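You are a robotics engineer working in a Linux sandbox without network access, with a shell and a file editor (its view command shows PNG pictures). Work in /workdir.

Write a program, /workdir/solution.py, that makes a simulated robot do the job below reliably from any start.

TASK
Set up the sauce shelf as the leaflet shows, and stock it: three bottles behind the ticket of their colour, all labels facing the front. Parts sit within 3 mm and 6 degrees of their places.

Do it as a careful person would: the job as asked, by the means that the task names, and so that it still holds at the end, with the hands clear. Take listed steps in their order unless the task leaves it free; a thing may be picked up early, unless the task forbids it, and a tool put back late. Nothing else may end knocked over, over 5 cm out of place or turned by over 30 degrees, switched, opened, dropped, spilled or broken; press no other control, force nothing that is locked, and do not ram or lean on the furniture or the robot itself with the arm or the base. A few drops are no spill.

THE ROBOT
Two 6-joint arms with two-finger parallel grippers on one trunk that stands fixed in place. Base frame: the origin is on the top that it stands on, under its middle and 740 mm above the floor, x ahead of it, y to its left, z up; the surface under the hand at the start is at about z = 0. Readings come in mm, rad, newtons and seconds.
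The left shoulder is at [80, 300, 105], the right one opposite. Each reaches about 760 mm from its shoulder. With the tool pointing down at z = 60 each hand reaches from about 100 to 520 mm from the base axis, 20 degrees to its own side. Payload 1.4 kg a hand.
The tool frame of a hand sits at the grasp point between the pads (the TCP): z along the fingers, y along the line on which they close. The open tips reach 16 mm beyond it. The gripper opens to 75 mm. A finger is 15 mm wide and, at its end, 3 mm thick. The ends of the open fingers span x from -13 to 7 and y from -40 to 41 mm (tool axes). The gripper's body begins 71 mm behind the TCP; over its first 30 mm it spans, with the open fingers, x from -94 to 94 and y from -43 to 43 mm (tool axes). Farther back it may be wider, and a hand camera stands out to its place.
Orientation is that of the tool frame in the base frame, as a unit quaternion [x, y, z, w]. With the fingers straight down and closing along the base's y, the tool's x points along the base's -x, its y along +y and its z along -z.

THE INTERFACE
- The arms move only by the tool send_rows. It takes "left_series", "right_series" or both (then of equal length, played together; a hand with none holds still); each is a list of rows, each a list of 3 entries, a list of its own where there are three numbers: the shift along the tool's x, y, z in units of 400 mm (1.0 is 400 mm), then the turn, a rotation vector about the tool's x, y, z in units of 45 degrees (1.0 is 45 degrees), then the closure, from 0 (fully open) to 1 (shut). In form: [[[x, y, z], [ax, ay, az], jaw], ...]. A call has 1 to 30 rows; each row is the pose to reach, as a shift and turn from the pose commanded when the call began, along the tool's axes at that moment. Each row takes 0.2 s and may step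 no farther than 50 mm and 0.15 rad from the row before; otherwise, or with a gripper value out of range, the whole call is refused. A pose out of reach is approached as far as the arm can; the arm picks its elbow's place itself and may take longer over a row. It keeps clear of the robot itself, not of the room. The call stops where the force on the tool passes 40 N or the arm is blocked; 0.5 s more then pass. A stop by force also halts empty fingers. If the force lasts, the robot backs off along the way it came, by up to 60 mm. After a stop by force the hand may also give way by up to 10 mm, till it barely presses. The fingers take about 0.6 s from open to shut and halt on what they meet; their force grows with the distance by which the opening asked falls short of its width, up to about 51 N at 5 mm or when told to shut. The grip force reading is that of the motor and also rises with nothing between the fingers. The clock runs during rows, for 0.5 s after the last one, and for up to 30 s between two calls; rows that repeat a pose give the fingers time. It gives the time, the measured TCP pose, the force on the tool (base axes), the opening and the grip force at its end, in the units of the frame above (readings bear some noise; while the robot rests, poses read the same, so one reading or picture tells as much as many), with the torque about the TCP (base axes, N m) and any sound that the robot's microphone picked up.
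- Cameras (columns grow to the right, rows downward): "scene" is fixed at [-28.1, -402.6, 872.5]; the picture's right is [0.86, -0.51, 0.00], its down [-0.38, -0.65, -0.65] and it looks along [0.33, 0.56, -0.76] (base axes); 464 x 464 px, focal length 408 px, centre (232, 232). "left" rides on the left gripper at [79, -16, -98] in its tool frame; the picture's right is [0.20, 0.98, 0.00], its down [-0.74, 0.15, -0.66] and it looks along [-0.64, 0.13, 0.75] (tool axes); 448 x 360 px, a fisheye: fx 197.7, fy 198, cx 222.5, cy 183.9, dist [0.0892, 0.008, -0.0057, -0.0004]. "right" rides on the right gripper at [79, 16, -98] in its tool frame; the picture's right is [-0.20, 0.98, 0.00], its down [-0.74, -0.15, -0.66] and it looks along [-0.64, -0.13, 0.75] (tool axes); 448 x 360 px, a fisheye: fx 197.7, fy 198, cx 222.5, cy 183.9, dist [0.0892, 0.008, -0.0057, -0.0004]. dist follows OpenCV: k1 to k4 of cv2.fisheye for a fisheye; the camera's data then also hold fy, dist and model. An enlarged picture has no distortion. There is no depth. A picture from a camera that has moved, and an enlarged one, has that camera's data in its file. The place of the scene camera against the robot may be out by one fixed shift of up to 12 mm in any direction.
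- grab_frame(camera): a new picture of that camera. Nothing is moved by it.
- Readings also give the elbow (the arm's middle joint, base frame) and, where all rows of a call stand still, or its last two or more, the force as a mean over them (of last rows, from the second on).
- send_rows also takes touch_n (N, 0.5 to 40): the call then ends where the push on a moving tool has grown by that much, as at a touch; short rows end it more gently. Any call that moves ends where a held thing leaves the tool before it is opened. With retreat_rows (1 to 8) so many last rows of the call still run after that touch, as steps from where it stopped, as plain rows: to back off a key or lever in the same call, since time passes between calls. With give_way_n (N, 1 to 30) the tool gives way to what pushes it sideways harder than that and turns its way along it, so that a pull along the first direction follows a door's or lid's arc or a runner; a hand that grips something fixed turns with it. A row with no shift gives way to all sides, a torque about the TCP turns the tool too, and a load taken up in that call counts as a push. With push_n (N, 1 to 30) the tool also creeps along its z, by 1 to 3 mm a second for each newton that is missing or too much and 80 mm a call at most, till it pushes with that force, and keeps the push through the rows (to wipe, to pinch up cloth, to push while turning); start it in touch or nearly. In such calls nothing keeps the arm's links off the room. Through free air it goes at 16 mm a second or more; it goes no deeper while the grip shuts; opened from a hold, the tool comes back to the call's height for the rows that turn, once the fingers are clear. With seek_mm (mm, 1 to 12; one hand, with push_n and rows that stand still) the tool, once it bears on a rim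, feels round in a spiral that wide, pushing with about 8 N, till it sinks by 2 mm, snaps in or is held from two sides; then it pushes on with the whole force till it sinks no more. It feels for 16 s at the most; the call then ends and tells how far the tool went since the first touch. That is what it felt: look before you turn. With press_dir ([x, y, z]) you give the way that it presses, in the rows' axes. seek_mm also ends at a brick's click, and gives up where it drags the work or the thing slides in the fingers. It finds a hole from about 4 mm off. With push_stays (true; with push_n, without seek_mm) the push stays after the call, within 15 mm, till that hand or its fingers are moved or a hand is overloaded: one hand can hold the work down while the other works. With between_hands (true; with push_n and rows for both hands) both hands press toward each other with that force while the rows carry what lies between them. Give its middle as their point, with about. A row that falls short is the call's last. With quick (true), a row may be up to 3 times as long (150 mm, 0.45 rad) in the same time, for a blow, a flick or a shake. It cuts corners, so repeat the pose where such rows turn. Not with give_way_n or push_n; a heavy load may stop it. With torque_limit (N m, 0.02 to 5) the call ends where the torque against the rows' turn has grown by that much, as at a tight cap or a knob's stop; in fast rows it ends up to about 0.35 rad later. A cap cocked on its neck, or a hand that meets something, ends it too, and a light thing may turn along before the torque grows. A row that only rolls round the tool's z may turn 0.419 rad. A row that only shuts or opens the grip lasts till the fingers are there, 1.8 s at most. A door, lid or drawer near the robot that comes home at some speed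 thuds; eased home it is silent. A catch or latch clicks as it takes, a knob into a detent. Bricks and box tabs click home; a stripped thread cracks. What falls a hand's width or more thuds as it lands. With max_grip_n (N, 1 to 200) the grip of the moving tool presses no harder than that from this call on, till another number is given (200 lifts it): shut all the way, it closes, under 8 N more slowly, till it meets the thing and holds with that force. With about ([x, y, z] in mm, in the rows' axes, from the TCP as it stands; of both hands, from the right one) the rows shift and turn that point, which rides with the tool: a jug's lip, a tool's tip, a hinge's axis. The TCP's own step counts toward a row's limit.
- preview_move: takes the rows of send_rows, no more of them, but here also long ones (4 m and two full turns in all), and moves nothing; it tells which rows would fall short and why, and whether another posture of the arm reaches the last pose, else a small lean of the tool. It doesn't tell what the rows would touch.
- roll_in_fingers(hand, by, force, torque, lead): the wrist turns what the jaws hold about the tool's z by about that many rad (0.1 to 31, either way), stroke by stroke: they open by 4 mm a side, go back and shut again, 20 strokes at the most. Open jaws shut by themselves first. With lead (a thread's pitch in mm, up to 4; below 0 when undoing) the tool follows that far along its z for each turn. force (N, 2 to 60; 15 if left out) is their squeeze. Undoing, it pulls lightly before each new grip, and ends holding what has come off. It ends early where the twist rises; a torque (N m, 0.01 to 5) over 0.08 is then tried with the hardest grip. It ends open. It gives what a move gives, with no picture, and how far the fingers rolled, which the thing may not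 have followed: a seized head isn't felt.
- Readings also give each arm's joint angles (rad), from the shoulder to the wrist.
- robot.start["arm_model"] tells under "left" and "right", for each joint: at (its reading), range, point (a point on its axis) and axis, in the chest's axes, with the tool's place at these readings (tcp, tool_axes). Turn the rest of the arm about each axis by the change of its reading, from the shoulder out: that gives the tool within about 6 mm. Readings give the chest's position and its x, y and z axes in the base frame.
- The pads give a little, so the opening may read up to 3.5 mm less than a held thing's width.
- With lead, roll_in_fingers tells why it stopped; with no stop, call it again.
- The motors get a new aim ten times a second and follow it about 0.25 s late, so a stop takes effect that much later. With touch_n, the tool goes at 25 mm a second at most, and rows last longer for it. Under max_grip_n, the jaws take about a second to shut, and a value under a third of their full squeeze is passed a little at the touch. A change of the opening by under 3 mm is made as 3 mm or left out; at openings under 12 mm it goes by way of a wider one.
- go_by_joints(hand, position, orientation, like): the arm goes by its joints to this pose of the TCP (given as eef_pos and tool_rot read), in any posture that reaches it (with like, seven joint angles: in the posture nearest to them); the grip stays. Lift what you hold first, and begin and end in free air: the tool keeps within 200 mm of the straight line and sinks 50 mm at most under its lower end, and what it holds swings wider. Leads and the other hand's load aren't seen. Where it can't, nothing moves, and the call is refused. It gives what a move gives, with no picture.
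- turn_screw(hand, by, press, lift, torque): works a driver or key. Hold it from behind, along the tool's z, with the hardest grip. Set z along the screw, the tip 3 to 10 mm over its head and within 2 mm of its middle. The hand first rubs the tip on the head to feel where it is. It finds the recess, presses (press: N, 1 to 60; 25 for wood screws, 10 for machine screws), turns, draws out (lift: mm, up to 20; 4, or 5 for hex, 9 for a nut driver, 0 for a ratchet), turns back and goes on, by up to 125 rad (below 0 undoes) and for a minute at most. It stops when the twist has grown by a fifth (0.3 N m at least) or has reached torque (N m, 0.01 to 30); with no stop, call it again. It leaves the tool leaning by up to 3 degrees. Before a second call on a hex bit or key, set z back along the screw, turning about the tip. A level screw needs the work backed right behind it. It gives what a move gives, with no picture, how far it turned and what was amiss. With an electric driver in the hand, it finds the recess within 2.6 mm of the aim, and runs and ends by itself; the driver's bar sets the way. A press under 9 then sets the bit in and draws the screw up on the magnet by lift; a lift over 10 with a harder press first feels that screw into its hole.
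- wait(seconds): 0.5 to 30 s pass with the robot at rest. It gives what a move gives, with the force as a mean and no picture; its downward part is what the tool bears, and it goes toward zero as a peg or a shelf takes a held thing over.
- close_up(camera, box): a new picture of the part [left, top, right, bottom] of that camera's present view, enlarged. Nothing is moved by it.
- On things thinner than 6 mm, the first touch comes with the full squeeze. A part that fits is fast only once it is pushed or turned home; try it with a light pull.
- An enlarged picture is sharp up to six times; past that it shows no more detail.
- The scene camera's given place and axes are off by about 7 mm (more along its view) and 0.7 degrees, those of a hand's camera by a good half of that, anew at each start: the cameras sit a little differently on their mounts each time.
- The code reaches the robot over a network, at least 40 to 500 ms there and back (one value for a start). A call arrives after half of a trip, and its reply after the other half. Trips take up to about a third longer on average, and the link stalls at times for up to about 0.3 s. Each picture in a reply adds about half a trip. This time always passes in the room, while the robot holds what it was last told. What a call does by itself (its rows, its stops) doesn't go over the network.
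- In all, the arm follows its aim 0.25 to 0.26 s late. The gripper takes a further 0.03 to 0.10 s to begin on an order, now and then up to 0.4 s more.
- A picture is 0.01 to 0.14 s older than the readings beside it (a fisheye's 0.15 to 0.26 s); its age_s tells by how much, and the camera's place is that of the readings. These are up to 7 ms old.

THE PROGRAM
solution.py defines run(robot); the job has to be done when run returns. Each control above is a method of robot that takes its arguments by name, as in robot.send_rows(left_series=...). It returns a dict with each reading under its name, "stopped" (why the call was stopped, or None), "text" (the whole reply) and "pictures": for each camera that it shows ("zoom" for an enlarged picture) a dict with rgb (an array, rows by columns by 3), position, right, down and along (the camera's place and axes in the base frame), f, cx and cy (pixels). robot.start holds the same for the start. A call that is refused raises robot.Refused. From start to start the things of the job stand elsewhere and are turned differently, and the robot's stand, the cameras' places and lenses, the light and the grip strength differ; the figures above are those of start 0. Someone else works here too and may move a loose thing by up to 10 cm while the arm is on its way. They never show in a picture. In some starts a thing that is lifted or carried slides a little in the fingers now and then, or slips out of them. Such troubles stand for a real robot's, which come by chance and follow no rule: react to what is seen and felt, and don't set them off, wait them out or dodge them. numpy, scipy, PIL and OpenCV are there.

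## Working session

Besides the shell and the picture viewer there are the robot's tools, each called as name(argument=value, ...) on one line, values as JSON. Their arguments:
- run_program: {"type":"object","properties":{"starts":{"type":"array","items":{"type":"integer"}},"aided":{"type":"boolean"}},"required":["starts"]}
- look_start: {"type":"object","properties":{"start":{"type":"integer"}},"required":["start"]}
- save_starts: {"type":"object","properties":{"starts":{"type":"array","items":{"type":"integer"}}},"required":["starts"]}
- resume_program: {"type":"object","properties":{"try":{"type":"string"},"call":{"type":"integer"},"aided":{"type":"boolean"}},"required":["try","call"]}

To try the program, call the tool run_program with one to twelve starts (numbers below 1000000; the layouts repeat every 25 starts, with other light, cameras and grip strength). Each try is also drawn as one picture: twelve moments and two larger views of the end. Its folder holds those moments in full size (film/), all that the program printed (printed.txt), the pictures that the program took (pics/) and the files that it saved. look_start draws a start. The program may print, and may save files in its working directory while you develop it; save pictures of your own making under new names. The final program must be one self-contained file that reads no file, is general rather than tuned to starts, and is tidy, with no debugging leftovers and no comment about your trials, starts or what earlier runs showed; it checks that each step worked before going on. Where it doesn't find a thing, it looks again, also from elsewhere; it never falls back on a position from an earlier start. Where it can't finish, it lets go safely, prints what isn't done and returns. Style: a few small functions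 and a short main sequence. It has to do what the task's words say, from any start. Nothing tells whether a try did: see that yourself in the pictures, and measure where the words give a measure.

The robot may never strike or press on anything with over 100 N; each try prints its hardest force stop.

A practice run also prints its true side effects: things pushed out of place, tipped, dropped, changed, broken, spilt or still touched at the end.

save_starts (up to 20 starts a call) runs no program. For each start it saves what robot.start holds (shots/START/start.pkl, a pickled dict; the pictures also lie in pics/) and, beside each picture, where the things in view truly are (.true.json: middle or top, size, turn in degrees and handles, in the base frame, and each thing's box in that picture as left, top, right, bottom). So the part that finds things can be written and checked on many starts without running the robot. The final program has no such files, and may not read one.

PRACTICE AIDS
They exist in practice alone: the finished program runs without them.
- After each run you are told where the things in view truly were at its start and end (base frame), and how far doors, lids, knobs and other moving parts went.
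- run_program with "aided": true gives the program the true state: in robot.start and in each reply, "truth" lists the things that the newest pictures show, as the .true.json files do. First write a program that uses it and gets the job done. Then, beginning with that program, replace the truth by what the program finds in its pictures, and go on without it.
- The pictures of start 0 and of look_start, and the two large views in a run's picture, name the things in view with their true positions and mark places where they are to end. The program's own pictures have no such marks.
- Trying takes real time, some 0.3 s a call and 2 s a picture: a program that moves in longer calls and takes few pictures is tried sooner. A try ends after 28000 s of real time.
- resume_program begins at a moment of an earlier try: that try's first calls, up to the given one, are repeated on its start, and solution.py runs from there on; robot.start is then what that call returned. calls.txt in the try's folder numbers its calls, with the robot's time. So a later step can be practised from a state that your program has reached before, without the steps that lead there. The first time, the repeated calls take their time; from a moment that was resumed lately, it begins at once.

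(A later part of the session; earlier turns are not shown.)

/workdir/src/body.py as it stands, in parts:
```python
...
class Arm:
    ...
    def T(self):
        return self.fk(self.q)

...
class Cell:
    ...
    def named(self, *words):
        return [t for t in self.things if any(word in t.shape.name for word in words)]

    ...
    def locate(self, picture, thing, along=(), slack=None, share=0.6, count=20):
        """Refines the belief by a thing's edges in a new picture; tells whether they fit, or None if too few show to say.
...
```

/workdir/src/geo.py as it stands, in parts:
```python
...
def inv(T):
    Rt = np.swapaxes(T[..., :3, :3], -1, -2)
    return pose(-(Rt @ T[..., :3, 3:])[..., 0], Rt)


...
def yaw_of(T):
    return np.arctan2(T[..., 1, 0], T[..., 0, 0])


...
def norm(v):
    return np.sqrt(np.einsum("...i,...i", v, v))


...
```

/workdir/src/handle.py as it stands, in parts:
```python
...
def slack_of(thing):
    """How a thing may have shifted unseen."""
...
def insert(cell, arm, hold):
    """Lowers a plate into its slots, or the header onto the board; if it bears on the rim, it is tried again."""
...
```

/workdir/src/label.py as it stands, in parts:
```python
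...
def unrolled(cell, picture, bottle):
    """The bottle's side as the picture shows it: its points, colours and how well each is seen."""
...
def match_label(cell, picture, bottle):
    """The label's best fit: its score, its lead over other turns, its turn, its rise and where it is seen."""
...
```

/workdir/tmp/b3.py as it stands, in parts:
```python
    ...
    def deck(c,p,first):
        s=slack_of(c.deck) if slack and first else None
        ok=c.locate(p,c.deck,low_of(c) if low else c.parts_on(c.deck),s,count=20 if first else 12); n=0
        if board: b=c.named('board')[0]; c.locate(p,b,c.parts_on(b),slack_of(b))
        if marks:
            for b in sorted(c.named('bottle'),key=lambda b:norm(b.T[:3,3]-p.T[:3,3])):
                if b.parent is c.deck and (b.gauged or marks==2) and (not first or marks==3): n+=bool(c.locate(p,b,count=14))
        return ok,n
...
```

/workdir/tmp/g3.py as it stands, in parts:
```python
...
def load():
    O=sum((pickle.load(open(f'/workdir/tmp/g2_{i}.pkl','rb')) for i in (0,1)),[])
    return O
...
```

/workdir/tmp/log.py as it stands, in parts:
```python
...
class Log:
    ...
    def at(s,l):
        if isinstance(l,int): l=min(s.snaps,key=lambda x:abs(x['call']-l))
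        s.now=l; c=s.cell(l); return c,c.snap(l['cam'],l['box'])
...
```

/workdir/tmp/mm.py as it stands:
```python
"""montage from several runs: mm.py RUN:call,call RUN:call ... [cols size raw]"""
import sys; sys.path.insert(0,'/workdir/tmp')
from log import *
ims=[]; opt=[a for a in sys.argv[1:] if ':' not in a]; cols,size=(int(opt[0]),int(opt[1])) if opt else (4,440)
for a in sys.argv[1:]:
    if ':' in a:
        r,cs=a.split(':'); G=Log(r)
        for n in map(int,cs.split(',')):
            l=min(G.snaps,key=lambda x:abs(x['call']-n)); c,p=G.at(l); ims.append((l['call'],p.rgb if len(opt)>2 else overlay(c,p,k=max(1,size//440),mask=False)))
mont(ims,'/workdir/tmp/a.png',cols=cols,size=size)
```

```bash
cd /workdir; sed -n '/^\[1067 /,/^\[1075 /p;/^\[1146 /,/^\[1165 /p;/^\[1197 /,/^\[1213 /p;/^\[1305 /,/^\[1325 /p;/^\[1391 /,/^\[1415 /p' runs/032_start215/say.txt | cut -c1-170 | grep -v swoop; cat tmp/g10a.txt; ls tmp/g10*.pkl
```

```text
[1067 2121s c257]    locate green bottle ok [(72, (0.96)), (72, (0.93))] [ 1.5 -0.9  0.5] [0.  0.1 0.1]
[1067 2121s c257] SITS green bottle [ 2.1 -0.5  0.   0.   0.   0.2]
[1067 2121s c257] SHIFT b1 [ 0.3  0.1 -3.9]
[1067 2121s c257] EASY ('l', (0.73), ([  0.,   0., 114.]), 30, 38, ([0., 9.]))
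[1069 2126s c258]    locate deck ok [(185, (0.87)), (185, (0.86))] [ 1.2  0.1 -0.1] [0.1 0.  0.2]
[1070 2126s c258]    locate black bottle ok [(71, (0.89)), (72, (0.95))] [ 0.6 -0.2 -0.1] [ 0. -0.  0.]
[1070 2126s c258] SETBACK the black bottle has moved
[1075 2136s c258] SHIFT y1 [ 1.7  1.3 -0.5]
[1146 2281s c275]    locate green bottle ok [(65, (0.92)), (64, (0.88))] [ 1.  -1.   0.3] [-0.   0.1 -0. ]
[1146 2281s c275] SITS green bottle [ 1.  -0.9  0.   0.   0.  -0.3]
[1146 2281s c275] SHIFT b1 [ 1.   0.1 36.7]
[1146 2281s c275] EASY ('l', (0.68), ([  0.,   0., 114.]), 20, 38, ([0., 9.]))
[1148 2284s c275]    locate deck NO [(0, 0.0), (0, 0.0)] [ 0.  0. -0.] [-0.  0. -0.]
[1149 2284s c275]    locate black bottle NO [(0, 0.0), (0, 0.0)] [ 0.  0. -0.] [-0.  0. -0.]
[1151 2289s c276]    locate deck ok [(199, (0.81)), (199, (0.8))] [ 0.5 -0.4  0. ] [0.  0.1 0.3]
[1152 2289s c276]    locate black bottle ok [(74, (0.92)), (74, (0.9))] [-0.4  0.1 -0.1] [ 0.1 -0.1  0. ]
[1157 2300s c276] HELD gap 37.0 [-0.1  0.1 -1.9 -0.2 -0.2 -0.2]
[1161 2303s c277]    locate deck NO [(0, 0.0)] [ 0.  0. -0.] [-0. -0. -0.]
[1162 2303s c277]    locate black bottle NO [(0, 0.0), (0, 0.0)] [-0.  0.  0.] [-0.  0.  0.]
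[1162 2303s c277] SITS black bottle [ 0.7  0.2 -0.  -0.   0.  36.5]
[1164 2308s c277]    locate deck ok [(142, (0.86)), (140, (0.81))] [ 1.   1.8 -0.9] [ 0.3 -0.2  0.3]
[1165 2308s c277]    locate yellow bottle ok [(60, (0.92)), (60, (0.98))] [-0.3 -0.1 -0.7] [ 0.2  0.2 -0.1]
[1197 2390s c289]    locate deck ok [(442, (0.89))] [ 0.  -0.2  0.3] [-0.1  0.  -0. ]
[1197 2390s c289]    locate black bottle ok [(78, (0.9))] [1.  0.  0.2] [-0.  0.  0.]
[1197 2390s c289]    locate yellow bottle ok [(66, (0.85))] [-0.1  0.6  0.2] [-0.  0.  0.]
[1197 2390s c289]    locate green bottle ok [(71, (0.95))] [-0.2  0.1 -0.1] [ 0. -0. -0.]
[1197 2390s c289]    locate black bottle ok [(77, (0.96))] [ 0.3 -0.2 -0.1] [-0.1 -0.  -0. ]
[1197 2390s c290]    locate yellow bottle ok [(40, (0.94))] [-0.3  1.7 -0.1] [ 0.  0. -0.]
[1197 2390s c290]    locate green bottle ok [(47, (0.98))] [-0.9 -0.1  0. ] [ 0.  0. -0.]
[1197 2390s c290]    locate black bottle ok [(71, (0.98))] [-0.3  0.2 -0.2] [-0.  -0.1 -0. ]
[1197 2390s c290]    locate yellow bottle ok [(47, (0.97))] [-0.3  0.  -0. ] [ 0. -0.  0.]
[1197 2390s c290]    locate green bottle NO [(0, 0.0)] [ 0. -0.  0.] [0. 0. 0.]
[1197 2390s c290] GAUGE b2[-0.7 -0.6 -0.9] y2[-0.7 -1.   0.7] g2[ 0.5 -0.9 -0.3] b1[ 0.5  0.4 36.5] y1[-0.4  1.9 -0. ] g1[ 0.2 -0.1  0. ] b0[ 0.7 -1.   0. ] y0[-1.8  1.9 
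[1197 2390s c290] SHIFT b1 [ 0.5  0.4 36.5]
[1197 2390s c290] EASY ('l', (0.64), ([  0.,   0., 114.]), 20, 38, ([0., 9.]))
[1199 2398s c290]    locate deck NO [(0, 0.0), (0, 0.0)] [0. 0. 0.] [ 0. -0.  0.]
[1200 2398s c290]    locate black bottle NO [(0, 0.0), (0, 0.0)] [-0.  0.  0.] [ 0.  0. -0.]
[1202 2404s c291]    locate deck ok [(228, (0.82)), (229, (0.82))] [ 1.9  1.5 -1.5] [ 0.2 -0.3  0.3]
[1203 2404s c291]    locate black bottle ok [(78, (0.99)), (78, (0.99))] [ 0.4  0.2 -0. ] [ 0.1 -0.   0.1]
[1208 2415s c291] HELD gap 37.0 [ 0.3 -0.3 -1.9 -0.  -0.2 -0. ]
[1212 2418s c291]    locate deck NO [(0, 0.0)] [0. 0. 0.] [-0. -0.  0.]
[1213 2418s c291]    locate black bottle NO [(0, 0.0), (0, 0.0)] [-0. -0.  0.] [ 0.  0. -0.]
[1305 2628s c322]    locate deck ok [(347, (0.95))] [ 0.1  0.2 -0.1] [ 0. -0. -0.]
[1305 2628s c322]    locate black bottle ok [(80, (0.94))] [ 1.2  0.4 -0.3] [ 0.2  0.  -0. ]
[1305 2628s c322]    locate yellow bottle ok [(67, (0.96))] [ 0.5 -0.1  0. ] [-0.  0.  0.]
[1305 2628s c322]    locate green bottle ok [(63, (0.96))] [-0.2  0.1 -0.1] [-0. -0. -0.]
[1305 2628s c323]    locate black bottle ok [(75, (0.97))] [ 0.9 -0.1 -0.1] [-0. -0. -0.]
[1305 2628s c323]    locate yellow bottle ok [(67, (0.91))] [0.2 0.  0.1] [0. 0. 0.]
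[1305 2628s c323]    locate green bottle ok [(62, (0.94))] [-1.2  0.2  0. ] [0. 0. 0.]
[1305 2628s c323]    locate black bottle ok [(66, (0.91))] [-0.4  0.5 -0. ] [-0.  -0.1 -0. ]
[1305 2628s c323]    locate yellow bottle ok [(66, (0.87))] [-0.5  0.4  0.1] [0. 0. 0.]
[1305 2628s c323]    locate green bottle ok [(59, (0.9))] [-1.2  0.3  0. ] [0. 0. 0.]
[1305 2628s c324] GAUGE b2[-0.7 -1.   0.3] y2[-0.6 -0.8  0.5] g2[ 0.6 -1.2 -1.3] b1[ 0.3  0.1 36.5] y1[-0.3  1.  -0. ] g1[ 0.4 -0.1 -1. ] b0[ 1.1 -0.9  0. ] y0[-0.9  0.4 
[1305 2628s c324] SHIFT b1 [ 0.3  0.1 36.5]
[1305 2628s c324] EASY ('l', (0.59), ([  0.,   0., 114.]), 20, 38, ([0., 9.]))
[1308 2637s c324]    locate deck NO [(0, 0.0), (0, 0.0)] [ 0. -0. -0.] [-0.  0. -0.]
[1309 2637s c324]    locate black bottle NO [(0, 0.0), (0, 0.0)] [0. 0. 0.] [0. 0. 0.]
[1311 2642s c325]    locate deck ok [(145, (0.85)), (144, (0.86))] [ 0.7  0.1 -0.1] [0.1 0.1 0.2]
[1312 2642s c325]    locate black bottle ok [(73, (0.94)), (73, (0.92))] [ 0.3 -0.9 -0.4] [0.2 0.2 0. ]
[1316 2650s c325] HELD gap 37.0 [-1.   0.8 -1.1 -0.2 -0.2 -0.2]
[1320 2654s c325]    locate deck NO [(0, 0.0)] [0. 0. 0.] [ 0.  0. -0.]
[1321 2654s c325]    locate black bottle NO [(0, 0.0), (0, 0.0)] [0. 0. 0.] [-0.  0.  0.]
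[1321 2654s c325] SITS black bottle [-0.3  0.1 -0.  -0.  -0.  36.3]
[1323 2659s c326]    locate deck ok [(195, (0.76)), (195, (0.74))] [-0.3  0.1 -0.3] [0.1 0.1 0.3]
[1324 2659s c326]    locate yellow bottle ok [(77, (0.97)), (77, (0.94))] [ 0.3 -1.2  0.1] [-0.1 -0.2  0.1]
[1324 2659s c326] CHECK yellow bottle [ 0.1 -0.9  0.   0.  -0.   0.2]
[1324 2659s c326] MARK
[1326 2663s c326]    locate deck ok [(340, (0.82)), (340, (0.82))] [-0.4 -0.2  0. ] [-0.   0.  -0.1]
[1326 2663s c326]    locate board ok [(213, (0.88)), (213, (0.9))] [-0.1  0.  -0. ] [-0.8 -0.   0.1]
[1327 2663s c326]    locate deck ok [(341, (0.91))] [-0.1 -0.4  0. ] [-0.  0.  0.]
[1327 2663s c326]    locate black bottle ok [(78, (0.96))] [ 0.8  0.3 -0. ] [ 0. -0.  0.]
[1327 2663s c326]    locate yellow bottle ok [(78, (0.97))] [-0.1  0.8 -0. ] [-0. -0. -0.]
[1327 2663s c327]    locate green bottle ok [(74, (0.93))] [ 0.1  0.2 -0. ] [-0. -0. -0.]
[1327 2663s c327]    locate black bottle ok [(77, (0.94))] [ 0.8 -0.1 -0. ] [ 0. -0.  0.]
[1327 2663s c327]    locate yellow bottle ok [(75, (0.95))] [ 0.1 -0.2 -0. ] [-0. -0.  0.]
[1327 2663s c327]    locate green bottle ok [(77, (0.9))] [-0.  -0.5 -0. ] [ 0. -0.  0.]
[1327 2663s c327]    locate black bottle ok [(21, (0.9))] [-0.1 -0.7 -0. ] [ 0.  0. -0.]
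[1327 2663s c328]    locate yellow bottle ok [(23, (0.99))] [ 0.6 -0.6 -0. ] [0. 0. 0.]
[1327 2663s c328]    locate green bottle ok [(22, (0.99))] [ 0.8 -0.8  0. ] [0. 0. 0.]
[1330 2672s c328]    locate deck ok [(143, (0.75)), (133, (0.65))] [-0.  -1.6  0.8] [-0.1 -0.1 -0.2]
[1330 2672s c328]    locate board ok [(94, (0.79)), (94, (0.81))] [ 0.2 -0.5  1.4] [-0.2  0.1 -0.1]
[1331 2672s c328]    locate deck ok [(387, (0.82))] [-0.  -0.1  0. ] [-0.1  0.   0.1]
[1331 2672s c328]    locate black bottle ok [(66, (0.77))] [-2.5 -0.5 -0.2] [0. 0. 0.]
[1331 2672s c328]    locate yellow bottle ok [(71, (0.84))] [-0.8  0.5 -0.1] [ 0. -0.  0.]
[1331 2672s c328]    locate green bottle ok [(80, (0.91))] [-0.  -0.3  0. ] [ 0. -0.  0.]
[1331 2672s c329]    locate black bottle ok [(72, (0.68))] [-1.2  0.8 -0.1] [-0.  0. -0.]
[1331 2672s c329]    locate yellow bottle ok [(74, (0.74))] [-1.4 -2.1 -0. ] [-0.1  0.  -0. ]
[1331 2672s c329]    locate green bottle ok [(80, (0.88))] [ 0.2 -0.2  0.1] [ 0. -0. -0.]
[1331 2672s c329]    locate black bottle ok [(66, (0.76))] [-0.4  0.1 -0.1] [-0.  0.  0.]
[1331 2672s c329]    locate yellow bottle ok [(66, (0.81))] [ 2.2  1.  -0. ] [-0.  0. -0.]
[1331 2672s c329]    locate green bottle ok [(72, (0.89))] [-0.  -0.1  0. ] [ 0. -0. -0.]
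[1334 2682s c330]    locate deck ok [(258, (0.61)), (255, (0.64))] [-1.1  0.  -1.5] [ 0.2  0.2 -0.2]
[1334 2682s c330]    locate board ok [(124, (0.93)), (124, (0.95))] [ 0.3 -0.1  0.4] [-0.2  0.1  0.1]
[1335 2682s c330]    locate deck ok [(263, (0.85))] [-0.1 -0.2 -0. ] [ 0.  -0.  -0.1]
[1335 2682s c330]    locate black bottle ok [(69, (0.82))] [ 0.  -0.3 -0.2] [-0.  0. -0.]
[1335 2682s c330]    locate yellow bottle ok [(80, (0.88))] [ 0.1 -0.3  0.1] [ 0. -0. -0.]
[1335 2682s c330]    locate green bottle ok [(54, (0.86))] [-0.7  0.4 -0. ] [ 0. -0. -0.]
[1335 2682s c331]    locate black bottle ok [(79, (0.82))] [-0.  -0.1 -0.2] [ 0.1 -0.   0. ]
[1335 2682s c331]    locate yellow bottle ok [(80, (0.86))] [0.7 1.  0.1] [ 0. -0. -0.]
[1335 2682s c331]    locate green bottle ok [(21, (0.95))] [-0.5  0.4  0. ] [0. 0. 0.]
[1335 2682s c331]    locate black bottle ok [(68, (0.8))] [-0.2 -0.5 -0.2] [0. 0. 0.]
[1335 2682s c331]    locate yellow bottle ok [(74, (0.82))] [-0.9 -0.4 -0. ] [-0. -0. -0.]
[1335 2682s c331]    locate green bottle ok [(63, (0.78))] [-0.4  0.2  0. ] [-0.  0.  0.]
[1340 2697s c332]    locate deck NO [(19, (0.98)), (16, (0.96))] [ 0.  0. -0.] [-0.  0. -0.]
[1341 2697s c332]    locate deck ok [(211, (0.94))] [-1.1 -0.9  2.3] [-0.3  0.4 -0.2]
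[1341 2697s c332]    locate black bottle ok [(72, (0.9))] [ 0.7  0.5 -0.4] [ 0.2 -0.  -0. ]
[1341 2697s c332]    locate yellow bottle ok [(66, (0.96))] [ 0.6  0.5 -0.1] [-0.  0.  0.]
[1341 2697s c332]    locate green bottle ok [(51, (0.93))] [ 0.6  0.4 -0.1] [ 0. -0. -0.]
[1341 2697s c332]    locate black bottle ok [(82, (0.92))] [-0.   0.4 -0.1] [ 0.  -0.1 -0. ]
[1341 2697s c332]    locate yellow bottle ok [(63, (0.96))] [0.1 0.4 0.1] [-0.  0.  0.]
[1341 2697s c333]    locate green bottle ok [(23, (0.77))] [-1.7  0.4 -0. ] [-0. -0.  0.]
[1341 2697s c333]    locate black bottle ok [(74, (0.8))] [-0.1  0.3 -0.1] [-0.  0.  0.]
[1341 2697s c333]    locate yellow bottle ok [(66, (0.96))] [-0.9  0.1 -0.1] [-0. -0.  0.]
[1341 2697s c333]    locate green bottle ok [(50, (0.9))] [-0.7  0.4 -0.1] [ 0. -0.  0.]
[1346 2714s c334]    locate deck ok [(276, (0.78)), (276, (0.81))] [-0.   0.7  1.5] [-0.  -0.1 -0. ]
[1346 2714s c334]    locate board ok [(114, (0.48)), (114, (0.64))] [-0.3  0.  -0.6] [ 0.4 -0.1  0.1]
[1347 2714s c334]    locate deck ok [(559, (0.73))] [-0.   0.1 -0.2] [ 0.1 -0.   0.1]
[1347 2714s c334]    locate black bottle ok [(64, (0.77))] [-0.9 -0.3 -0.1] [-0.  0. -0.]
[1347 2714s c334]    locate yellow bottle ok [(71, (0.84))] [-0.6 -0.8 -0. ] [ 0. -0.  0.]
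[1347 2714s c334]    locate green bottle ok [(77, (0.9))] [-0.5 -0.4  0.1] [ 0. -0.  0.]
[1347 2714s c335]    locate black bottle NO [(61, (0.57))] [-0.  0. -0.] [0. 0. 0.]
[1347 2714s c335]    locate yellow bottle ok [(66, (0.79))] [-1.2  0.5 -0.1] [ 0. -0.  0.]
[1347 2714s c335]    locate green bottle ok [(73, (0.93))] [-0.2  0.1  0.1] [ 0. -0. -0.]
[1347 2714s c335]    locate black bottle ok [(63, (0.62))] [-1.6  0.1 -0.1] [0. 0. 0.]
[1347 2714s c335]    locate yellow bottle ok [(34, (0.82))] [ 0.3 -0.5  0.1] [ 0. -0.  0.]
[1347 2714s c335]    locate green bottle ok [(43, (0.97))] [-0.7  0.2  0.1] [0. 0. 0.]
[1352 2733s c337]    locate deck ok [(377, (0.93)), (376, (0.93))] [-1.7 -0.1 -0.1] [ 0.   0.1 -0.3]
[1352 2733s c337]    locate board ok [(59, (0.92)), (59, (0.94))] [ 0.  -0.4  0.5] [0.  0.1 0. ]
[1353 2733s c337]    locate deck ok [(386, (0.94))] [-0.  -0.3  0.2] [-0. -0. -0.]
[1353 2733s c337]    locate black bottle ok [(30, (0.87))] [1.4 0.5 0. ] [-0.  0.  0.]
[1353 2733s c337]    locate yellow bottle ok [(74, (0.9))] [0.2 0.2 0. ] [-0.  0. -0.]
[1353 2733s c337]    locate green bottle ok [(66, (0.91))] [-0.6  0.2  0. ] [0. 0. 0.]
[1353 2733s c337]    locate black bottle ok [(79, (0.95))] [ 0.7 -0.4 -0. ] [0.  0.1 0. ]
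[1353 2733s c337]    locate yellow bottle ok [(63, (0.93))] [-0.1  0.5 -0. ] [-0. -0. -0.]
[1353 2733s c337]    locate green bottle ok [(64, (0.91))] [-0.4  0.3  0. ] [-0.  0. -0.]
[1353 2733s c337]    locate black bottle ok [(68, (0.91))] [ 0.4  0.3 -0.1] [-0.  0. -0.]
[1353 2733s c338]    locate yellow bottle ok [(74, (0.93))] [-0.1  0.7 -0. ] [-0. -0. -0.]
[1353 2733s c338]    locate green bottle ok [(14, (1.0))] [-0.1  0.5  0. ] [-0. -0.  0.]
[1353 2733s c338] GAUGE b2[-0.7 -1.   0.3] y2[-0.8 -0.7  0.6] g2[ 0.5 -0.9 -1.3] b1[ 0.6  0.1 36.3] y1[-0.3  0.9 -0. ] g1[ 0.  -0.3  0. ] b0[ 0.7 -1.6  0. ] y0[-0.3 -0.1 
[1355 2739s c338]    locate deck ok [(103, (0.81)), (106, (0.82))] [2.7 0.4 0.1] [ 0.  -0.3  0.4]
[1356 2739s c338]    locate yellow bottle ok [(71, (0.9)), (71, (0.92))] [ 0.5 -0.5 -0.4] [ 0.1  0.1 -0. ]
[1356 2739s c339] CHECK yellow bottle [ 0.5 -0.3 -0.   0.   0.  -0.1]
[1359 2746s c339]    locate deck ok [(166, (0.85)), (166, (0.85))] [ 0.6  2.7 -0.6] [ 0.4  0.  -0. ]
[1360 2746s c339]    locate black bottle ok [(74, (0.94)), (74, (0.95))] [ 0.3  0.1 -0.7] [ 0.2 -0.1  0.1]
[1360 2746s c340] CHECK black bottle [ 0.3  0.1 -0.   0.  -0.   0.1]
[1360 2746s c340] MARK
[1362 2751s c340]    locate deck ok [(329, (0.85)), (329, (0.85))] [-0.6  0.3  0. ] [-0.   0.  -0.2]
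[1362 2751s c340]    locate board ok [(213, (0.88)), (213, (0.91))] [-0.  0.  0.] [-0.3 -0.   0.1]
[1363 2751s c340]    locate deck ok [(331, (0.94))] [-0.2  0.   0. ] [-0.   0.   0.1]
[1363 2751s c340]    locate divider ok [(82, (0.98)), (82, (0.98))] [-0.2 -0.1 -0.1] [-0.1 -0.  -0.2]
[1363 2751s c340]    locate divider ok [(25, (0.92)), (22, (0.93))] [-0.  -0.1  0. ] [0.  0.  0.2]
[1363 2751s c340]    locate divider NO [(0, 0.0), (0, 0.0)] [-0.  0.  0.] [-0. -0. -0.]
[1363 2751s c340]    locate divider NO [(0, 0.0), (0, 0.0)] [ 0. -0. -0.] [-0. -0. -0.]
[1363 2751s c340]    locate fence ok [(29, (0.98)), (29, (0.95))] [-0.2  0.1  0. ] [-0.  0. -0.]
[1363 2751s c340]    locate board ok [(213, (0.93)), (213, (0.93))] [ 0.2 -0.3  0. ] [-0.1 -0.   0.1]
[1363 2751s c340]    locate green ticket ok [(20, (0.98)), (20, (0.98))] [-0.2 -0.   0.1] [ 0. -0.  0.]
[1363 2751s c340]    locate black ticket ok [(29, (0.98)), (29, (0.98))] [ 0.1 -0.2  0.1] [ 0.   0.1 -0.1]
[1363 2751s c340]    locate yellow ticket ok [(33, (0.97)), (32, (0.93))] [-0.5 -0.1  0.2] [ 0.   0.  -0.1]
[1366 2758s c341]    locate deck ok [(307, (0.66)), (313, (0.67))] [ 1.2  1.9 -0.5] [ 0.2  0.  -0. ]
[1366 2758s c341]    locate board ok [(91, (0.64)), (91, (0.65))] [-0.2  0.2  0. ] [-0.2  0.   0. ]
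[1367 2758s c341]    locate deck ok [(304, (0.77))] [-0.2 -0.2  0. ] [-0.1  0.  -0. ]
[1367 2758s c341]    locate divider NO [(0, 0.0), (0, 0.0)] [-0. -0. -0.] [-0. -0. -0.]
[1367 2758s c341]    locate divider NO [(0, 0.0), (0, 0.0)] [ 0. -0.  0.] [-0.  0.  0.]
[1367 2758s c341]    locate divider NO [(0, 0.0), (0, 0.0)] [0. 0. 0.] [-0.  0. -0.]
[1367 2758s c341]    locate divider ok [(80, (0.78)), (80, (0.78))] [-0.5 -0.2  0.4] [-0.  0. -0.]
[1367 2758s c341]    locate fence ok [(27, (0.72)), (29, (0.74))] [-0.1 -0.   0.1] [ 0.  -0.1  0. ]
[1367 2758s c341]    locate board ok [(152, (0.9)), (152, (0.89))] [ 0.   0.1 -0.6] [ 0.1 -0.   0. ]
[1367 2758s c341]    locate green ticket ok [(67, (0.61)), (65, (0.62))] [ 0.1 -0.1  0.2] [-0. -0.  0.]
< truncated lines 169-228 >
...s c368]    locate black bottle ok [(72, (0.9)), (74, (0.9))] [-0.3  0.6  0.6] [-0.1  0.1  0.3]
[1391 2828s c368] CHECK black bottle [-0.2 -0.7  0.   0.   0.   0.5]
[1391 2828s c368] CHECK black bottle [-0.2 -0.7  0.   0.   0.   0.5]
[1391 2828s c368] MARK
[1391 2828s c368] MARK
[1391 2828s c377] PLAN black bottle [('l', (0.15), ([  0.,   0., 114.]), 30, 38, ([-14.,  66.])), ('l', (0.5), ([  0.,   0., 114.]), 30, 38, ([-14.,  66.]))]
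[1391 2828s c377] PLAN black bottle [('l', (0.15), ([  0.,   0., 114.]), 30, 38, ([-14.,  66.])), ('l', (0.5), ([  0.,   0., 114.]), 30, 38, ([-14.,  66.]))]
[1393 2841s c377]    locate deck NO [(0, 0.0), (0, 0.0)] [ 0. -0. -0.] [-0.  0. -0.]
[1393 2841s c377]    locate deck NO [(0, 0.0), (0, 0.0)] [ 0. -0. -0.] [-0.  0. -0.]
[1394 2841s c377]    locate black bottle NO [(0, 0.0), (0, 0.0)] [-0.  0. -0.] [0. 0. 0.]
[1394 2841s c377]    locate black bottle NO [(0, 0.0), (0, 0.0)] [-0.  0. -0.] [0. 0. 0.]
[1396 2846s c378]    locate deck ok [(262, (0.87)), (262, (0.87))] [ 0.4  0.1 -0.9] [0.2 0.  0.1]
[1396 2846s c378]    locate deck ok [(262, (0.87)), (262, (0.87))] [ 0.4  0.1 -0.9] [0.2 0.  0.1]
[1397 2846s c378]    locate black bottle ok [(53, (0.97)), (54, (0.96))] [ 0.3  1.1 -0.3] [ 0.1 -0.  -0.2]
[1397 2846s c378]    locate black bottle ok [(53, (0.97)), (54, (0.96))] [ 0.3  1.1 -0.3] [ 0.1 -0.  -0.2]
[1400 2855s c378] HELD gap 37.0 [-1.  -0.4 -2.1  0.  -0.5  0.1]
[1400 2855s c378] HELD gap 37.0 [-1.  -0.4 -2.1  0.  -0.5  0.1]
[1406 2868s c380]    locate deck ok [(142, (0.91)), (142, (0.9))] [-1.8 -1.3  0.5] [-0.1  0.2 -0. ]
[1406 2868s c380]    locate deck ok [(142, (0.91)), (142, (0.9))] [-1.8 -1.3  0.5] [-0.1  0.2 -0. ]
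[1407 2868s c380]    locate black bottle ok [(55, (0.97)), (55, (0.97))] [-1.4 -2.5  0.3] [-0.6  0.3  0. ]
[1407 2868s c380]    locate black bottle ok [(55, (0.97)), (55, (0.97))] [-1.4 -2.5  0.3] [-0.6  0.3  0. ]
[1408 2870s c381] settled [-0.7  1.1 -0.3  0.2  0.2  0.2]
[1408 2870s c381] settled [-0.7  1.1 -0.3  0.2  0.2  0.2]
[1412 2877s c381]    locate black bottle ok [(40, (0.86)), (38, (0.87))] [-0.1 -0.1  0.1] [-0.1  0.1 -0. ]
[1412 2877s c381]    locate black bottle ok [(40, (0.86)), (38, (0.87))] [-0.1 -0.1  0.1] [-0.1  0.1 -0. ]
[1412 2877s c381]    locate deck ok [(157, (0.94))] [ 1.  -1.2  0.5] [-0.1 -0.   0.2]
[1412 2877s c381]    locate deck ok [(157, (0.94))] [ 1.  -1.2  0.5] [-0.1 -0.   0.2]
[1412 2877s c381] feet 1 [[-0.6, 2.5, 3.3], [-0.6, 2.5, 3.2]]
[1412 2877s c381] feet 1 [[-0.6, 2.5, 3.3], [-0.6, 2.5, 3.2]]
[1414 2880s c381]    locate black bottle ok [(37, (0.85)), (37, (0.84))] [0.  0.1 0.1] [-0.  0.  0.]
[1414 2880s c381]    locate black bottle ok [(37, (0.85)), (37, (0.84))] [0.  0.1 0.1] [-0.  0.  0.]
[1414 2880s c381]    locate deck ok [(154, (0.94))] [-0.5 -0.6  0.7] [-0.1  0.  -0.1]
[1414 2880s c381]    locate deck ok [(154, (0.94))] [-0.5 -0.6  0.7] [-0.1  0.  -0.1]
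[1414 2880s c381] feet 1 [[0.6, -0.7, 2.3], [0.6, -0.8, 2.5]]
[1414 2880s c381] feet 1 [[0.6, -0.7, 2.3], [0.6, -0.8, 2.5]]
[1415 2883s c381] stood [[-0.0, -1.2, 1.9], [-0.0, -1.2, 2.1]]
[1418 2886s c381]    locate deck ok [(79, (0.88))] [ 0.1  0.8 -0.3] [ 0.1 -0.   0. ]
[1419 2886s c381]    locate black bottle ok [(69, (0.87)), (69, (0.91))] [0.5 0.9 0. ] [-0.  -0.1  0.2]
[1419 2886s c382] SITS black bottle [ 0.4 -0.3 -0.  -0.  -0.   0.3]
[1419 2886s c382] MARK
[1421 2891s c382]    locate deck ok [(344, (0.84)), (348, (0.84))] [-0.1  0.3  0. ] [-0.   0.  -0.1]
[1421 2891s c382]    locate board ok [(213, (0.89)), (213, (0.89))] [-0.2 -0.2 -0. ] [-0.1 -0.   0.1]
[1422 2891s c382]    locate deck ok [(346, (0.94))] [-0.1 -0.1 -0. ] [ 0.  -0.   0.1]
[1422 2891s c382]    locate black bottle ok [(76, (0.97))] [-3.  -1.3 -0. ] [ 0. -0.  0.]
[1422 2891s c382]    locate yellow bottle ok [(78, (0.95))] [-0.2  0.4 -0. ] [-0. -0. -0.]
[1422 2891s c382]    locate green bottle ok [(74, (0.92))] [ 0.3  0.1 -0. ] [-0. -0. -0.]
[1422 2891s c382]    locate black bottle ok [(77, (0.95))] [ 0.6  0.9 -0. ] [ 0.  0. -0.]
[1422 2891s c383]    locate yellow bottle ok [(75, (0.97))] [ 0.2 -0.1 -0. ] [-0. -0.  0.]
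[1422 2891s c383]    locate green bottle ok [(77, (0.91))] [ 0.4 -0.1 -0. ] [ 0. -0.  0.]
[1422 2891s c383]    locate black bottle ok [(23, (0.9))] [ 0.7  2.  -0. ] [-0.  0. -0.]
[1422 2891s c383]    locate yellow bottle ok [(23, (0.99))] [ 0.1 -0.1  0. ] [0. 0. 0.]
[1422 2891s c383]    locate green bottle ok [(23, (0.99))] [ 0.5 -0.2  0. ] [ 0.  0. -0.]
[1425 2902s c383]    locate deck ok [(87, (0.83)), (87, (0.81))] [-1.  -1.2  1.1] [-0.   0.  -0.3]
[1425 2902s c384]    locate board ok [(114, (0.42)), (113, (0.65))] [-0.3 -0.1 -0.8] [ 0.4 -0.  -0. ]
[1426 2902s c384]    locate deck ok [(383, (0.81))] [ 0.3  0.3 -0.3] [0.2 0.  0.1]
[1426 2902s c384]    locate black bottle ok [(55, (0.63))] [-1.3  0.2 -0.2] [ 0.1 -0.   0. ]
[1426 2902s c384]    locate yellow bottle ok [(69, (0.87))] [-0.4 -0.1  0. ] [ 0. -0.  0.]
[1426 2902s c384]    locate green bottle ok [(79, (0.92))] [-0.4 -0.2  0.1] [-0. -0. -0.]
[1426 2902s c384]    locate black bottle ok [(56, (0.72))] [-0.7  0.3 -0. ] [ 0. -0. -0.]
[1426 2902s c384]    locate yellow bottle ok [(68, (0.76))] [-1.4  0.5 -0. ] [ 0. -0.  0.]
[1426 2902s c384]    locate green bottle ok [(67, (0.87))] [-0.3  0.3  0. ] [ 0. -0.  0.]
[1426 2902s c384]    locate black bottle ok [(58, (0.71))] [-1.2  0.9 -0. ] [0. 0. 0.]
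[1426 2902s c385]    locate yellow bottle ok [(36, (0.85))] [2.2 2.4 0. ] [-0.  0. -0.]
[1426 2902s c385]    locate green bottle ok [(38, (0.93))] [-0.9  0.3 -0. ] [0. 0. 0.]
[1431 2920s c386]    locate deck ok [(391, (0.88)), (391, (0.89))] [-0.8 -0.5 -0.2] [ 0.   0.  -0.1]
[1431 2920s c386]    locate board ok [(75, (0.97)), (75, (0.99))] [-0.2 -0.3  0.8] [ 0.  -0.2  0. ]
[1432 2920s c386]    locate deck ok [(396, (0.95))] [-0.  -0.1  0.3] [-0.  -0.1 -0.1]
[1432 2920s c386]    locate black bottle ok [(48, (1.0))] [ 0.4 -0.1 -0.1] [0.1 0.  0. ]
[1432 2920s c386]    locate yellow bottle ok [(62, (0.87))] [-0.  -0.1 -0. ] [ 0. -0. -0.]
[1432 2920s c386]    locate green bottle ok [(73, (0.94))] [-0.5  0.2 -0.1] [ 0. -0. -0.]
[1432 2920s c386]    locate black bottle ok [(44, (0.96))] [ 0.2 -0.2  0. ] [ 0. -0. -0.]
[1432 2920s c386]    locate yellow bottle ok [(56, (1.0))] [ 0.8 -0.1  0.1] [0. 0. 0.]
[1432 2920s c386]    locate green bottle ok [(77, (0.91))] [-0.6  0.3 -0.1] [ 0.1 -0.  -0. ]
[1432 2920s c386]    locate black bottle ok [(76, (0.97))] [ 0.1 -0.4 -0.1] [0.  0.1 0. ]
[1432 2920s c386]    locate yellow bottle ok [(61, (0.92))] [-1.1 -0.7  0. ] [ 0.1 -0.1 -0. ]
[1432 2920s c386]    locate green bottle ok [(34, (0.97))] [-0.5  0.4 -0.1] [-0.1 -0.  -0. ]
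[1434 2924s c387]    locate deck ok [(328, (0.88)), (328, (0.88))] [ 0.5  0.1 -0. ] [ 0.  -0.1  0.2]
[1434 2924s c387]    locate board ok [(94, (0.95)), (94, (0.97))] [ 0.2 -0.2  0.3] [0. 0. 0.]
[1435 2924s c387]    locate deck ok [(342, (0.92))] [-0.  -0.1  0.2] [-0. -0. -0.]
[1435 2924s c387]    locate black bottle ok [(72, (0.98))] [ 0.5  0.2 -0. ] [ 0.1  0.  -0. ]
[1435 2924s c387]    locate yellow bottle ok [(76, (0.94))] [0.  0.1 0.1] [-0.1  0.   0. ]
[1435 2924s c387]    locate green bottle ok [(53, (0.92))] [-0.7 -0.  -0.1] [ 0.1 -0.  -0. ]
[1435 2924s c388]    locate black bottle ok [(68, (0.92))] [ 0.4 -0.3  0. ] [ 0. -0. -0.]
[1435 2924s c388]    locate yellow bottle ok [(62, (0.88))] [-0.4  0.2 -0. ] [ 0. -0. -0.]
[1435 2924s c388]    locate green bottle ok [(74, (0.97))] [-0.8  0.1  0. ] [-0.  0.  0.]
[1435 2924s c388]    locate black bottle ok [(72, (0.96))] [ 0.4  0.2 -0. ] [-0. -0. -0.]
[1435 2924s c388]    locate yellow bottle ok [(43, (0.94))] [-0.3  0.2 -0. ] [ 0. -0. -0.]
[1435 2924s c388]    locate green bottle ok [(25, (0.81))] [-0.6  0.7  0. ] [ 0.  0. -0.]
[1435 2924s c388] GAUGE b2[-3.4 -2.2  0.4] y2[-0.8 -0.8  0.6] g2[ 0.3 -0.9 -0.3] b1[0.9 0.4 0.3] y1[-0.3  1.  -0. ] g1[-0.1 -0.1  0. ] b0[1.1 0.6 0. ] y0[-0.2  0.4  0.1] 
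[1435 2924s c388] SHIFT b2 [-3.4 -2.2  0.4]
[1435 2924s c388] EASY ('l', (0.98), ([  0.,   0., 114.]), 20, 38, ([0., 9.]))
[1438 2934s c389]    locate deck ok [(60, (0.86)), (60, (0.91))] [ 1.   1.1 -0.7] [ 0.3 -0.1  0.9]
[1439 2934s c389]    locate black bottle ok [(66, (1.0)), (66, (1.0))] [ 0.3 -0.9 -0.2] [-0.  -0.1  0.1]
[1443 2940s c389] HELD gap 37.0 [-1.2 -0.  -0.9  0.  -0.1 -0.2]
[1450 2954s c389]    locate deck NO [(0, 0.0)] [ 0. -0.  0.] [-0. -0.  0.]
[1451 2954s c389]    locate black bottle ok [(67, (0.98)), (67, (1.0))] [-0.8  0.7 -0.9] [ 0.1 -0.1 -0.2]
[1451 2954s c389] SITS black bottle [-0.2  1.2 -0.  -0.  -0.  -0.1]
[1451 2954s c389] MARK
[1453 2958s c389]    locate deck ok [(348, (0.85)), (350, (0.87))] [-0.2  0.5  0. ] [ 0.  -0.  -0.3]
[1453 2958s c389]    locate board ok [(213, (0.88)), (213, (0.9))] [-0.6 -0.1  0. ] [-0.3 -0.  -0.1]
[1454 2958s c389]    locate deck ok [(350, (0.96))] [ 0.1  0.2 -0. ] [ 0.  -0.  -0.1]
[1454 2958s c389]    locate black bottle ok [(76, (0.97))] [ 0.  -0.1 -0. ] [ 0. -0. -0.]
[1454 2958s c390]    locate yellow bottle ok [(78, (0.97))] [ 0.2  0.1 -0. ] [-0. -0. -0.]
[1454 2958s c390]    locate green bottle ok [(76, (0.92))] [ 0.5  0.1 -0. ] [-0. -0.  0.]
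[1454 2958s c390]    locate black bottle ok [(78, (0.94))] [ 0.1 -0.  -0. ] [ 0.  0. -0.]
[1454 2958s c390]    locate yellow bottle ok [(75, (0.93))] [ 0.2 -0.2 -0. ] [-0. -0.  0.]
[1454 2958s c390]    locate green bottle ok [(77, (0.91))] [ 0.6 -0.3 -0. ] [ 0. -0.  0.]
[1454 2958s c391]    locate black bottle ok [(21, (1.0))] [ 0.3 -0.1 -0. ] [ 0.  0. -0.]
[1454 2958s c391]    locate yellow bottle ok [(23, (0.94))] [ 0.1 -0.6  0. ] [0. 0. 0.]
[1454 2958s c391]    locate green bottle ok [(23, (1.0))] [ 1.1 -0.3  0. ] [-0. -0. -0.]
[1457 2968s c392]    locate deck ok [(240, (0.91)), (240, (0.92))] [0.3 1.6 1. ] [ 0.  -0.1  0.1]
[1457 2968s c392]    locate board ok [(93, (0.55)), (93, (0.77))] [-0.2  0.1 -0.8] [ 0.4 -0.  -0. ]
[1458 2968s c392]    locate deck ok [(438, (0.9))] [ 0.1 -0.1 -0.1] [ 0.1 -0.   0.1]
[1458 2968s c392]    locate black bottle ok [(52, (0.79))] [-0.6 -0.2 -0.1] [-0.  0. -0.]
[1458 2968s c392]    locate yellow bottle ok [(59, (0.9))] [-0.3 -0.3 -0. ] [ 0. -0.  0.]
[1458 2968s c392]    locate green bottle ok [(77, (0.94))] [-0.2 -0.5  0.1] [ 0. -0. -0.]
[1458 2968s c392]    locate black bottle ok [(48, (0.85))] [-1.9  0.  -0.1] [ 0. -0.  0.]
[1458 2968s c392]    locate yellow bottle ok [(59, (0.88))] [1.8 1.6 0.1] [-0.  0. -0.]
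[1458 2968s c392]    locate green bottle ok [(49, (0.88))] [-0.3  0.   0.1] [0. 0. 0.]
[1458 2968s c393]    locate black bottle ok [(40, (0.85))] [-1.6  1.  -0. ] [ 0. -0.  0.]
[1458 2968s c393]    locate yellow bottle ok [(27, (0.74))] [1.3 0.2 0. ] [ 0. -0. -0.]
[1458 2968s c393]    locate green bottle ok [(39, (0.99))] [-0.8  0.3  0. ] [0. 0. 0.]
[1462 2983s c394]    locate deck ok [(343, (0.84)), (343, (0.85))] [-0.5  0.8  0.1] [-0.1 -0.  -0.4]
[1462 2983s c394]    locate board ok [(99, (0.97)), (99, (0.97))] [-0.   0.  -0.5] [0.1 0.1 0. ]
[1463 2983s c394]    locate deck ok [(343, (0.98))] [ 0.2  0.2 -0.1] [ 0.1 -0.1 -0. ]
[1463 2983s c394]    locate black bottle ok [(18, (1.0))] [ 0.5  0.2 -0.1] [ 0.  0. -0.]
[1463 2983s c394]    locate yellow bottle ok [(78, (0.91))] [0.2 0.2 0.1] [-0.1  0.   0. ]
[1463 2983s c394]    locate green bottle ok [(73, (0.94))] [ 0.1  0.2 -0.2] [ 0. -0. -0.]
[1463 2983s c394]    locate black bottle ok [(46, (0.83))] [0.1 0.5 0. ] [0. 0. 0.]
[1463 2983s c394]    locate yellow bottle ok [(63, (0.93))] [-0.9 -0.9 -0. ] [-0.1 -0.   0. ]
[1463 2983s c395]    locate green bottle ok [(72, (0.93))] [-0.2  0.2 -0.1] [-0. -0. -0.]
[1463 2983s c395]    locate black bottle NO [(0, 0.0)] [-0. -0.  0.] [ 0.  0. -0.]
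[1463 2983s c395]    locate yellow bottle ok [(67, (0.98))] [-0.6  0.1 -0. ] [-0. -0. -0.]
[1463 2983s c395]    locate green bottle ok [(66, (0.86))] [-0.3  0.2 -0.2] [-0. -0. -0.]
[1466 2996s c396]    locate deck ok [(424, (0.9)), (425, (0.9))] [-0.6 -0.9  0.6] [-0.2  0.1 -0.2]
[1466 2996s c396]    locate board ok [(91, (0.75)), (91, (0.75))] [ 0.1 -0.1  0.2] [ 0.1 -0.1  0. ]
[1467 2996s c396]    locate deck ok [(422, (0.95))] [ 0.  -0.1  0.1] [-0. -0. -0.]
[1467 2996s c396]    locate black bottle ok [(80, (0.9))] [ 0.2 -0.4  0.2] [-0.1  0.   0. ]
[1467 2996s c397]    locate yellow bottle ok [(72, (0.82))] [-0.2 -0.3  0. ] [-0.  0.  0.]
[1467 2996s c397]    locate green bottle ok [(56, (0.96))] [-0.2 -0.2 -0.1] [-0. -0.  0.]
[1467 2996s c397]    locate black bottle ok [(76, (0.92))] [ 0.5 -0.4 -0.1] [ 0.  -0.1 -0. ]
[1467 2996s c397]    locate yellow bottle ok [(24, (0.83))] [-0.6 -0.1  0. ] [-0. -0.  0.]
[1467 2996s c397]    locate green bottle ok [(71, (0.92))] [-0.6  0.   0. ] [-0.  0.  0.]
[1467 2996s c398]    locate black bottle ok [(72, (0.92))] [ 0.5 -0.1 -0.1] [-0. -0. -0.]
[1467 2996s c398]    locate yellow bottle ok [(23, (0.95))] [-0.9  0.4  0. ] [ 0. -0. -0.]
[1467 2996s c398]    locate green bottle NO [(13, (0.91))] [ 0. -0.  0.] [ 0. -0.  0.]
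[1467 2996s c398] GAUGE b2[0.1 0.4 0.1] y2[-0.6 -0.9  0.6] g2[ 0.7 -0.9 -0.3] b1[ 0.3  0.4 -0.7] y1[-0.   0.8 -0. ] g1[ 0.2 -0.3 -1. ] b0[1.  0.9 0. ] y0[-0.1  0.1  0.1] 
[1467 2996s c399] MARK
[1469 3002s c399]    locate deck ok [(277, (0.91)), (277, (0.9))] [1.2 0.4 0.1] [ 0.  -0.1  0.1]
[1470 3002s c399]    locate deck ok [(118, (0.88))] [0.3 0.3 0.6] [-0.1  0.1  0.1]
[1470 3002s c399]    locate board ok [(112, (0.79))] [-0.1  0.2  0. ] [-0.4  0.  -0. ]
[1470 3002s c399]    locate header ok [(30, (0.91))] [-0.1  0.   0.1] [ 0.  -0.1 -0. ]
[1470 3002s c399] LEANS False [ -1.   88.8 197.4]
[1470 3002s c399] STRAIGHT [ -1.   88.8 197.4]
[1472 3009s c399] FINISHED
[1473 3009s c399] END deck [340.8 181.6   0. ] 92.8
[1473 3009s c399] END rack [274.1 486.3   0.7] -15.6
[1473 3009s c399] END holder [ 186.1 -100.     1.9] 89.0
[1473 3009s c399] END divider [328.6 277.   35.8] 2.6
[1473 3009s c399] END divider [331.7 213.1  36. ] 3.0
[1473 3009s c399] END divider [334.9 149.3  36. ] 2.8
[1473 3009s c399] END divider [337.6  85.2  36.5] 2.8
[1473 3009s c399] END fence [414.3 185.3  36.5] -87.1
[1473 3009s c399] END header [252.2 176.2 172.4] 92.7
[1473 3009s c399] END board [251.8 177.   36.3] -87.2
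[1473 3009s c399] END green ticket [436.5 122.3  36. ] 93.0
[1473 3009s c399] END black ticket [430.4 250.2  35.6] 93.0
[1473 3009s c399] END yellow ticket [433.3 185.6  36.3] 92.8
[1473 3009s c399] END green bottle [283.8 115.4  36. ] 91.7
[1473 3009s c399] END green bottle [337.4 117.6  36. ] 91.8
[1473 3009s c399] END green bottle [389.9 120.7  36. ] 92.5
[1473 3009s c399] END yellow bottle [333.1 181.2  36. ] 92.8
[1473 3009s c399] END yellow bottle [281.9 178.6  36. ] 92.9
[1473 3009s c399] END yellow bottle [386.8 183.3  36. ] 93.4
[1473 3009s c399] END black bottle [382.3 247.9  36. ] 92.9
[1473 3009s c399] END black bottle [277.9 243.6  36. ] 92.9
[1473 3009s c399] END black bottle [330.3 245.5  36. ] 92.1ls: cannot access 'tmp/g10*.pkl': No such file or directory
```

```bash
cd /workdir; ls tmp/g10*.pkl; cat tmp/g10a.txt tmp/g10b.txt; python tmp/mm.py 032_start215:1467,1463,1458,1353 2 600 raw 2>&1 | tail -2
```

```text
tmp/g10_0.pkl
```

View /workdir/tmp/a.png

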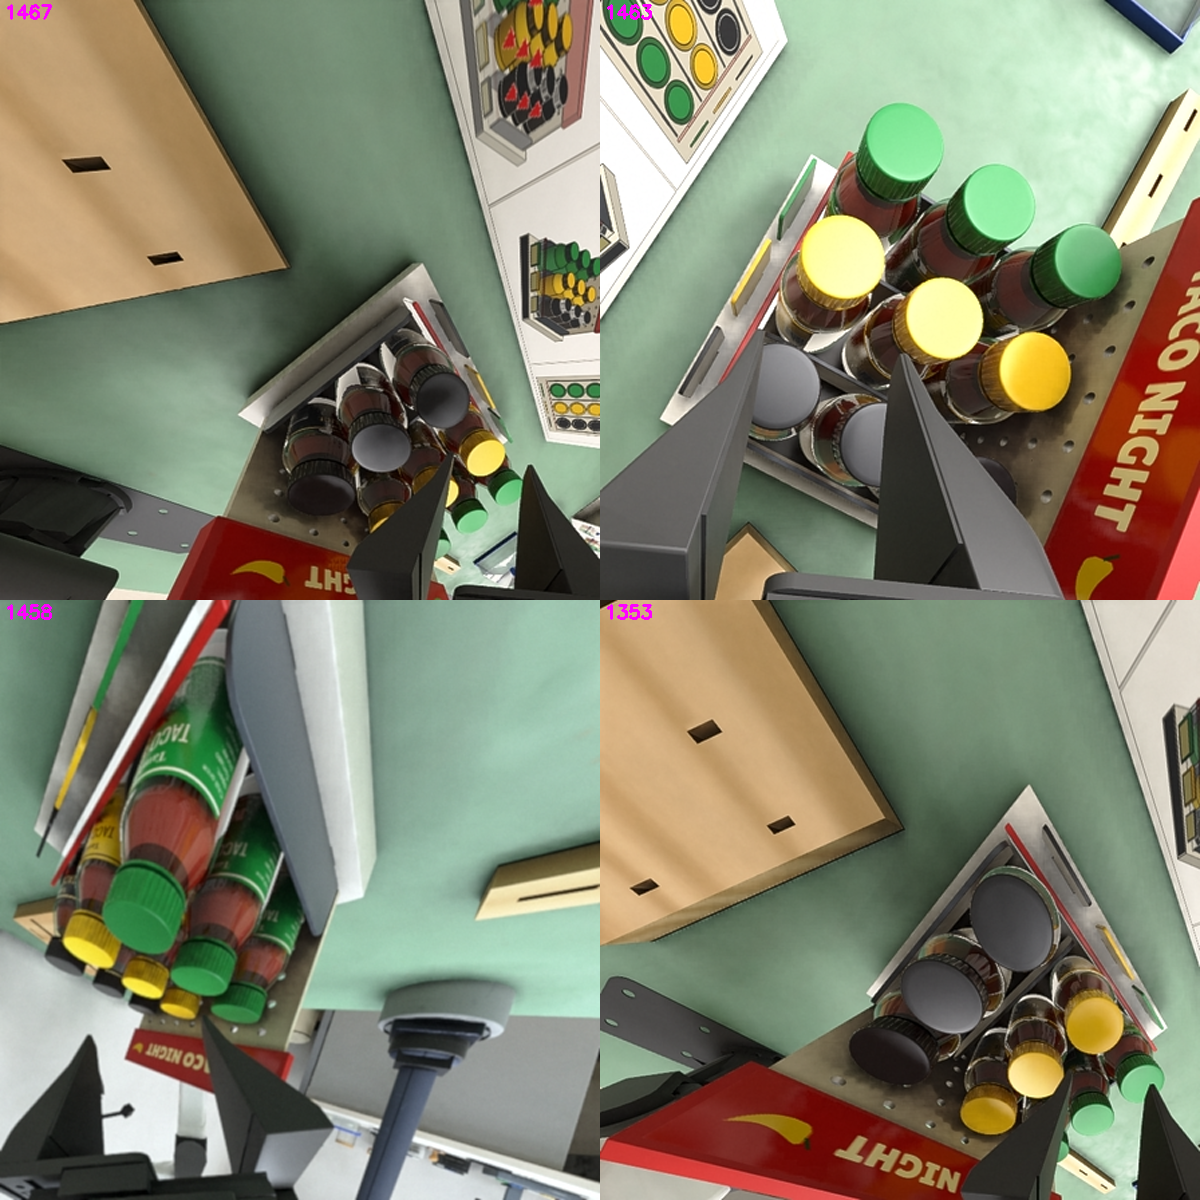

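```bash
cd /workdir; cat > tmp/g11.py <<'E'
import pickle,numpy as np,collections,glob
O=sum((pickle.load(open(f,'rb')) for f in glob.glob('/workdir/tmp/g10_*.pkl')),[])
B=collections.defaultdict(list); k=np.arange(-20,21)
for o in O: B[o['run'],o['name'][0]+str(round((59.5-o['y'])/52)),o['n']].append(o)
R=collections.defaultdict(list)
for key in sorted(B):
    L=[o for o in B[key] if o['W']>2000]
    if not L: continue
    c=sum(o['W']/1000*np.maximum(o['S'][k],0)**2 for o in L); j=c.argmax(); lead=c[j]-c[abs(k-k[j])>=6].max()
    if lead>.05 and abs(k[j])<15: R[key[:2]].append(f"{k[j]+L[0]['yaw']:.0f}/{lead:.2f}/{max(o['S'][k[j]] for o in L):.2f}")
for key in R: print(*key,*R[key])
E
python tmp/g11.py; python - <<'E'
import sys; sys.path.insert(0,'/workdir/tmp')
from log import *
G=Log('032_start215')
for call in (1070,1397,1407,1412,1419):
    for s in [s for s in G.snaps if s['call']==call]:
        c,p=G.at(s); b=min(c.named('black bottle'),key=lambda b:norm(at(inv(c.deck.T),b.T[:3,3])[:2]-(64,7)))
        c.locate(p,b,slack=slack_of(b),count=14); r=match_label(c,p,b); print(call,unrolled(c,p,b)[2].sum().round(),np.round(r[:2],2),np.degrees(r[2]).round(),'bel',np.degrees(yaw_of(inv(c.deck.T)@b.T)).round())
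E
```

```text
213 b0 1/0.14/0.34 0/0.12/0.38 -1/0.62/0.72 6/0.07/0.32 1/0.30/0.55
213 b1 -0/0.07/0.33 -2/0.48/0.61
213 g0 1/0.15/0.43 -2/0.09/0.42 -3/0.06/0.40
213 g1 1/0.09/0.31
215 b0 -1/0.13/0.30 1/0.41/0.46 0/0.22/0.34 0/0.24/0.33 0/0.37/0.40
215 b1 -3/0.08/0.34 -1/0.07/0.37
215 g0 -1/0.29/0.57 -1/0.16/0.44 -1/0.10/0.55 -2/0.05/0.29 -2/0.10/0.38 -1/0.12/0.52 -1/0.20/0.57 -1/0.23/0.49 -0/0.07/0.51 -1/0.06/0.47
215 g1 0/0.05/0.38 -1/0.15/0.47 0/0.21/0.58 -1/0.10/0.48 -1/0.15/0.46 0/0.26/0.57 0/0.19/0.58 -1/0.16/0.56
215 g2 -0/0.21/0.63 -0/0.29/0.65
219 b0 -0/1.42/0.77 1/1.54/0.77 -0/1.11/0.77 1/1.06/0.77 1/1.07/0.77
219 b1 -1/0.59/0.52 0/0.48/0.54
219 g0 -0/0.11/0.38
1070 4770.0 [0.58 0.19] 39.0 bel -4.0
1397 8583.0 [0.46 0.1 ] -41.0 bel 37.0
1407 11603.0 [0.26 0.12] 121.0 bel 0.0
1412 3559.0 [0. 0.] 0.0 bel 0.0
1419 3346.0 [0. 0.] 0.0 bel 0.0
```

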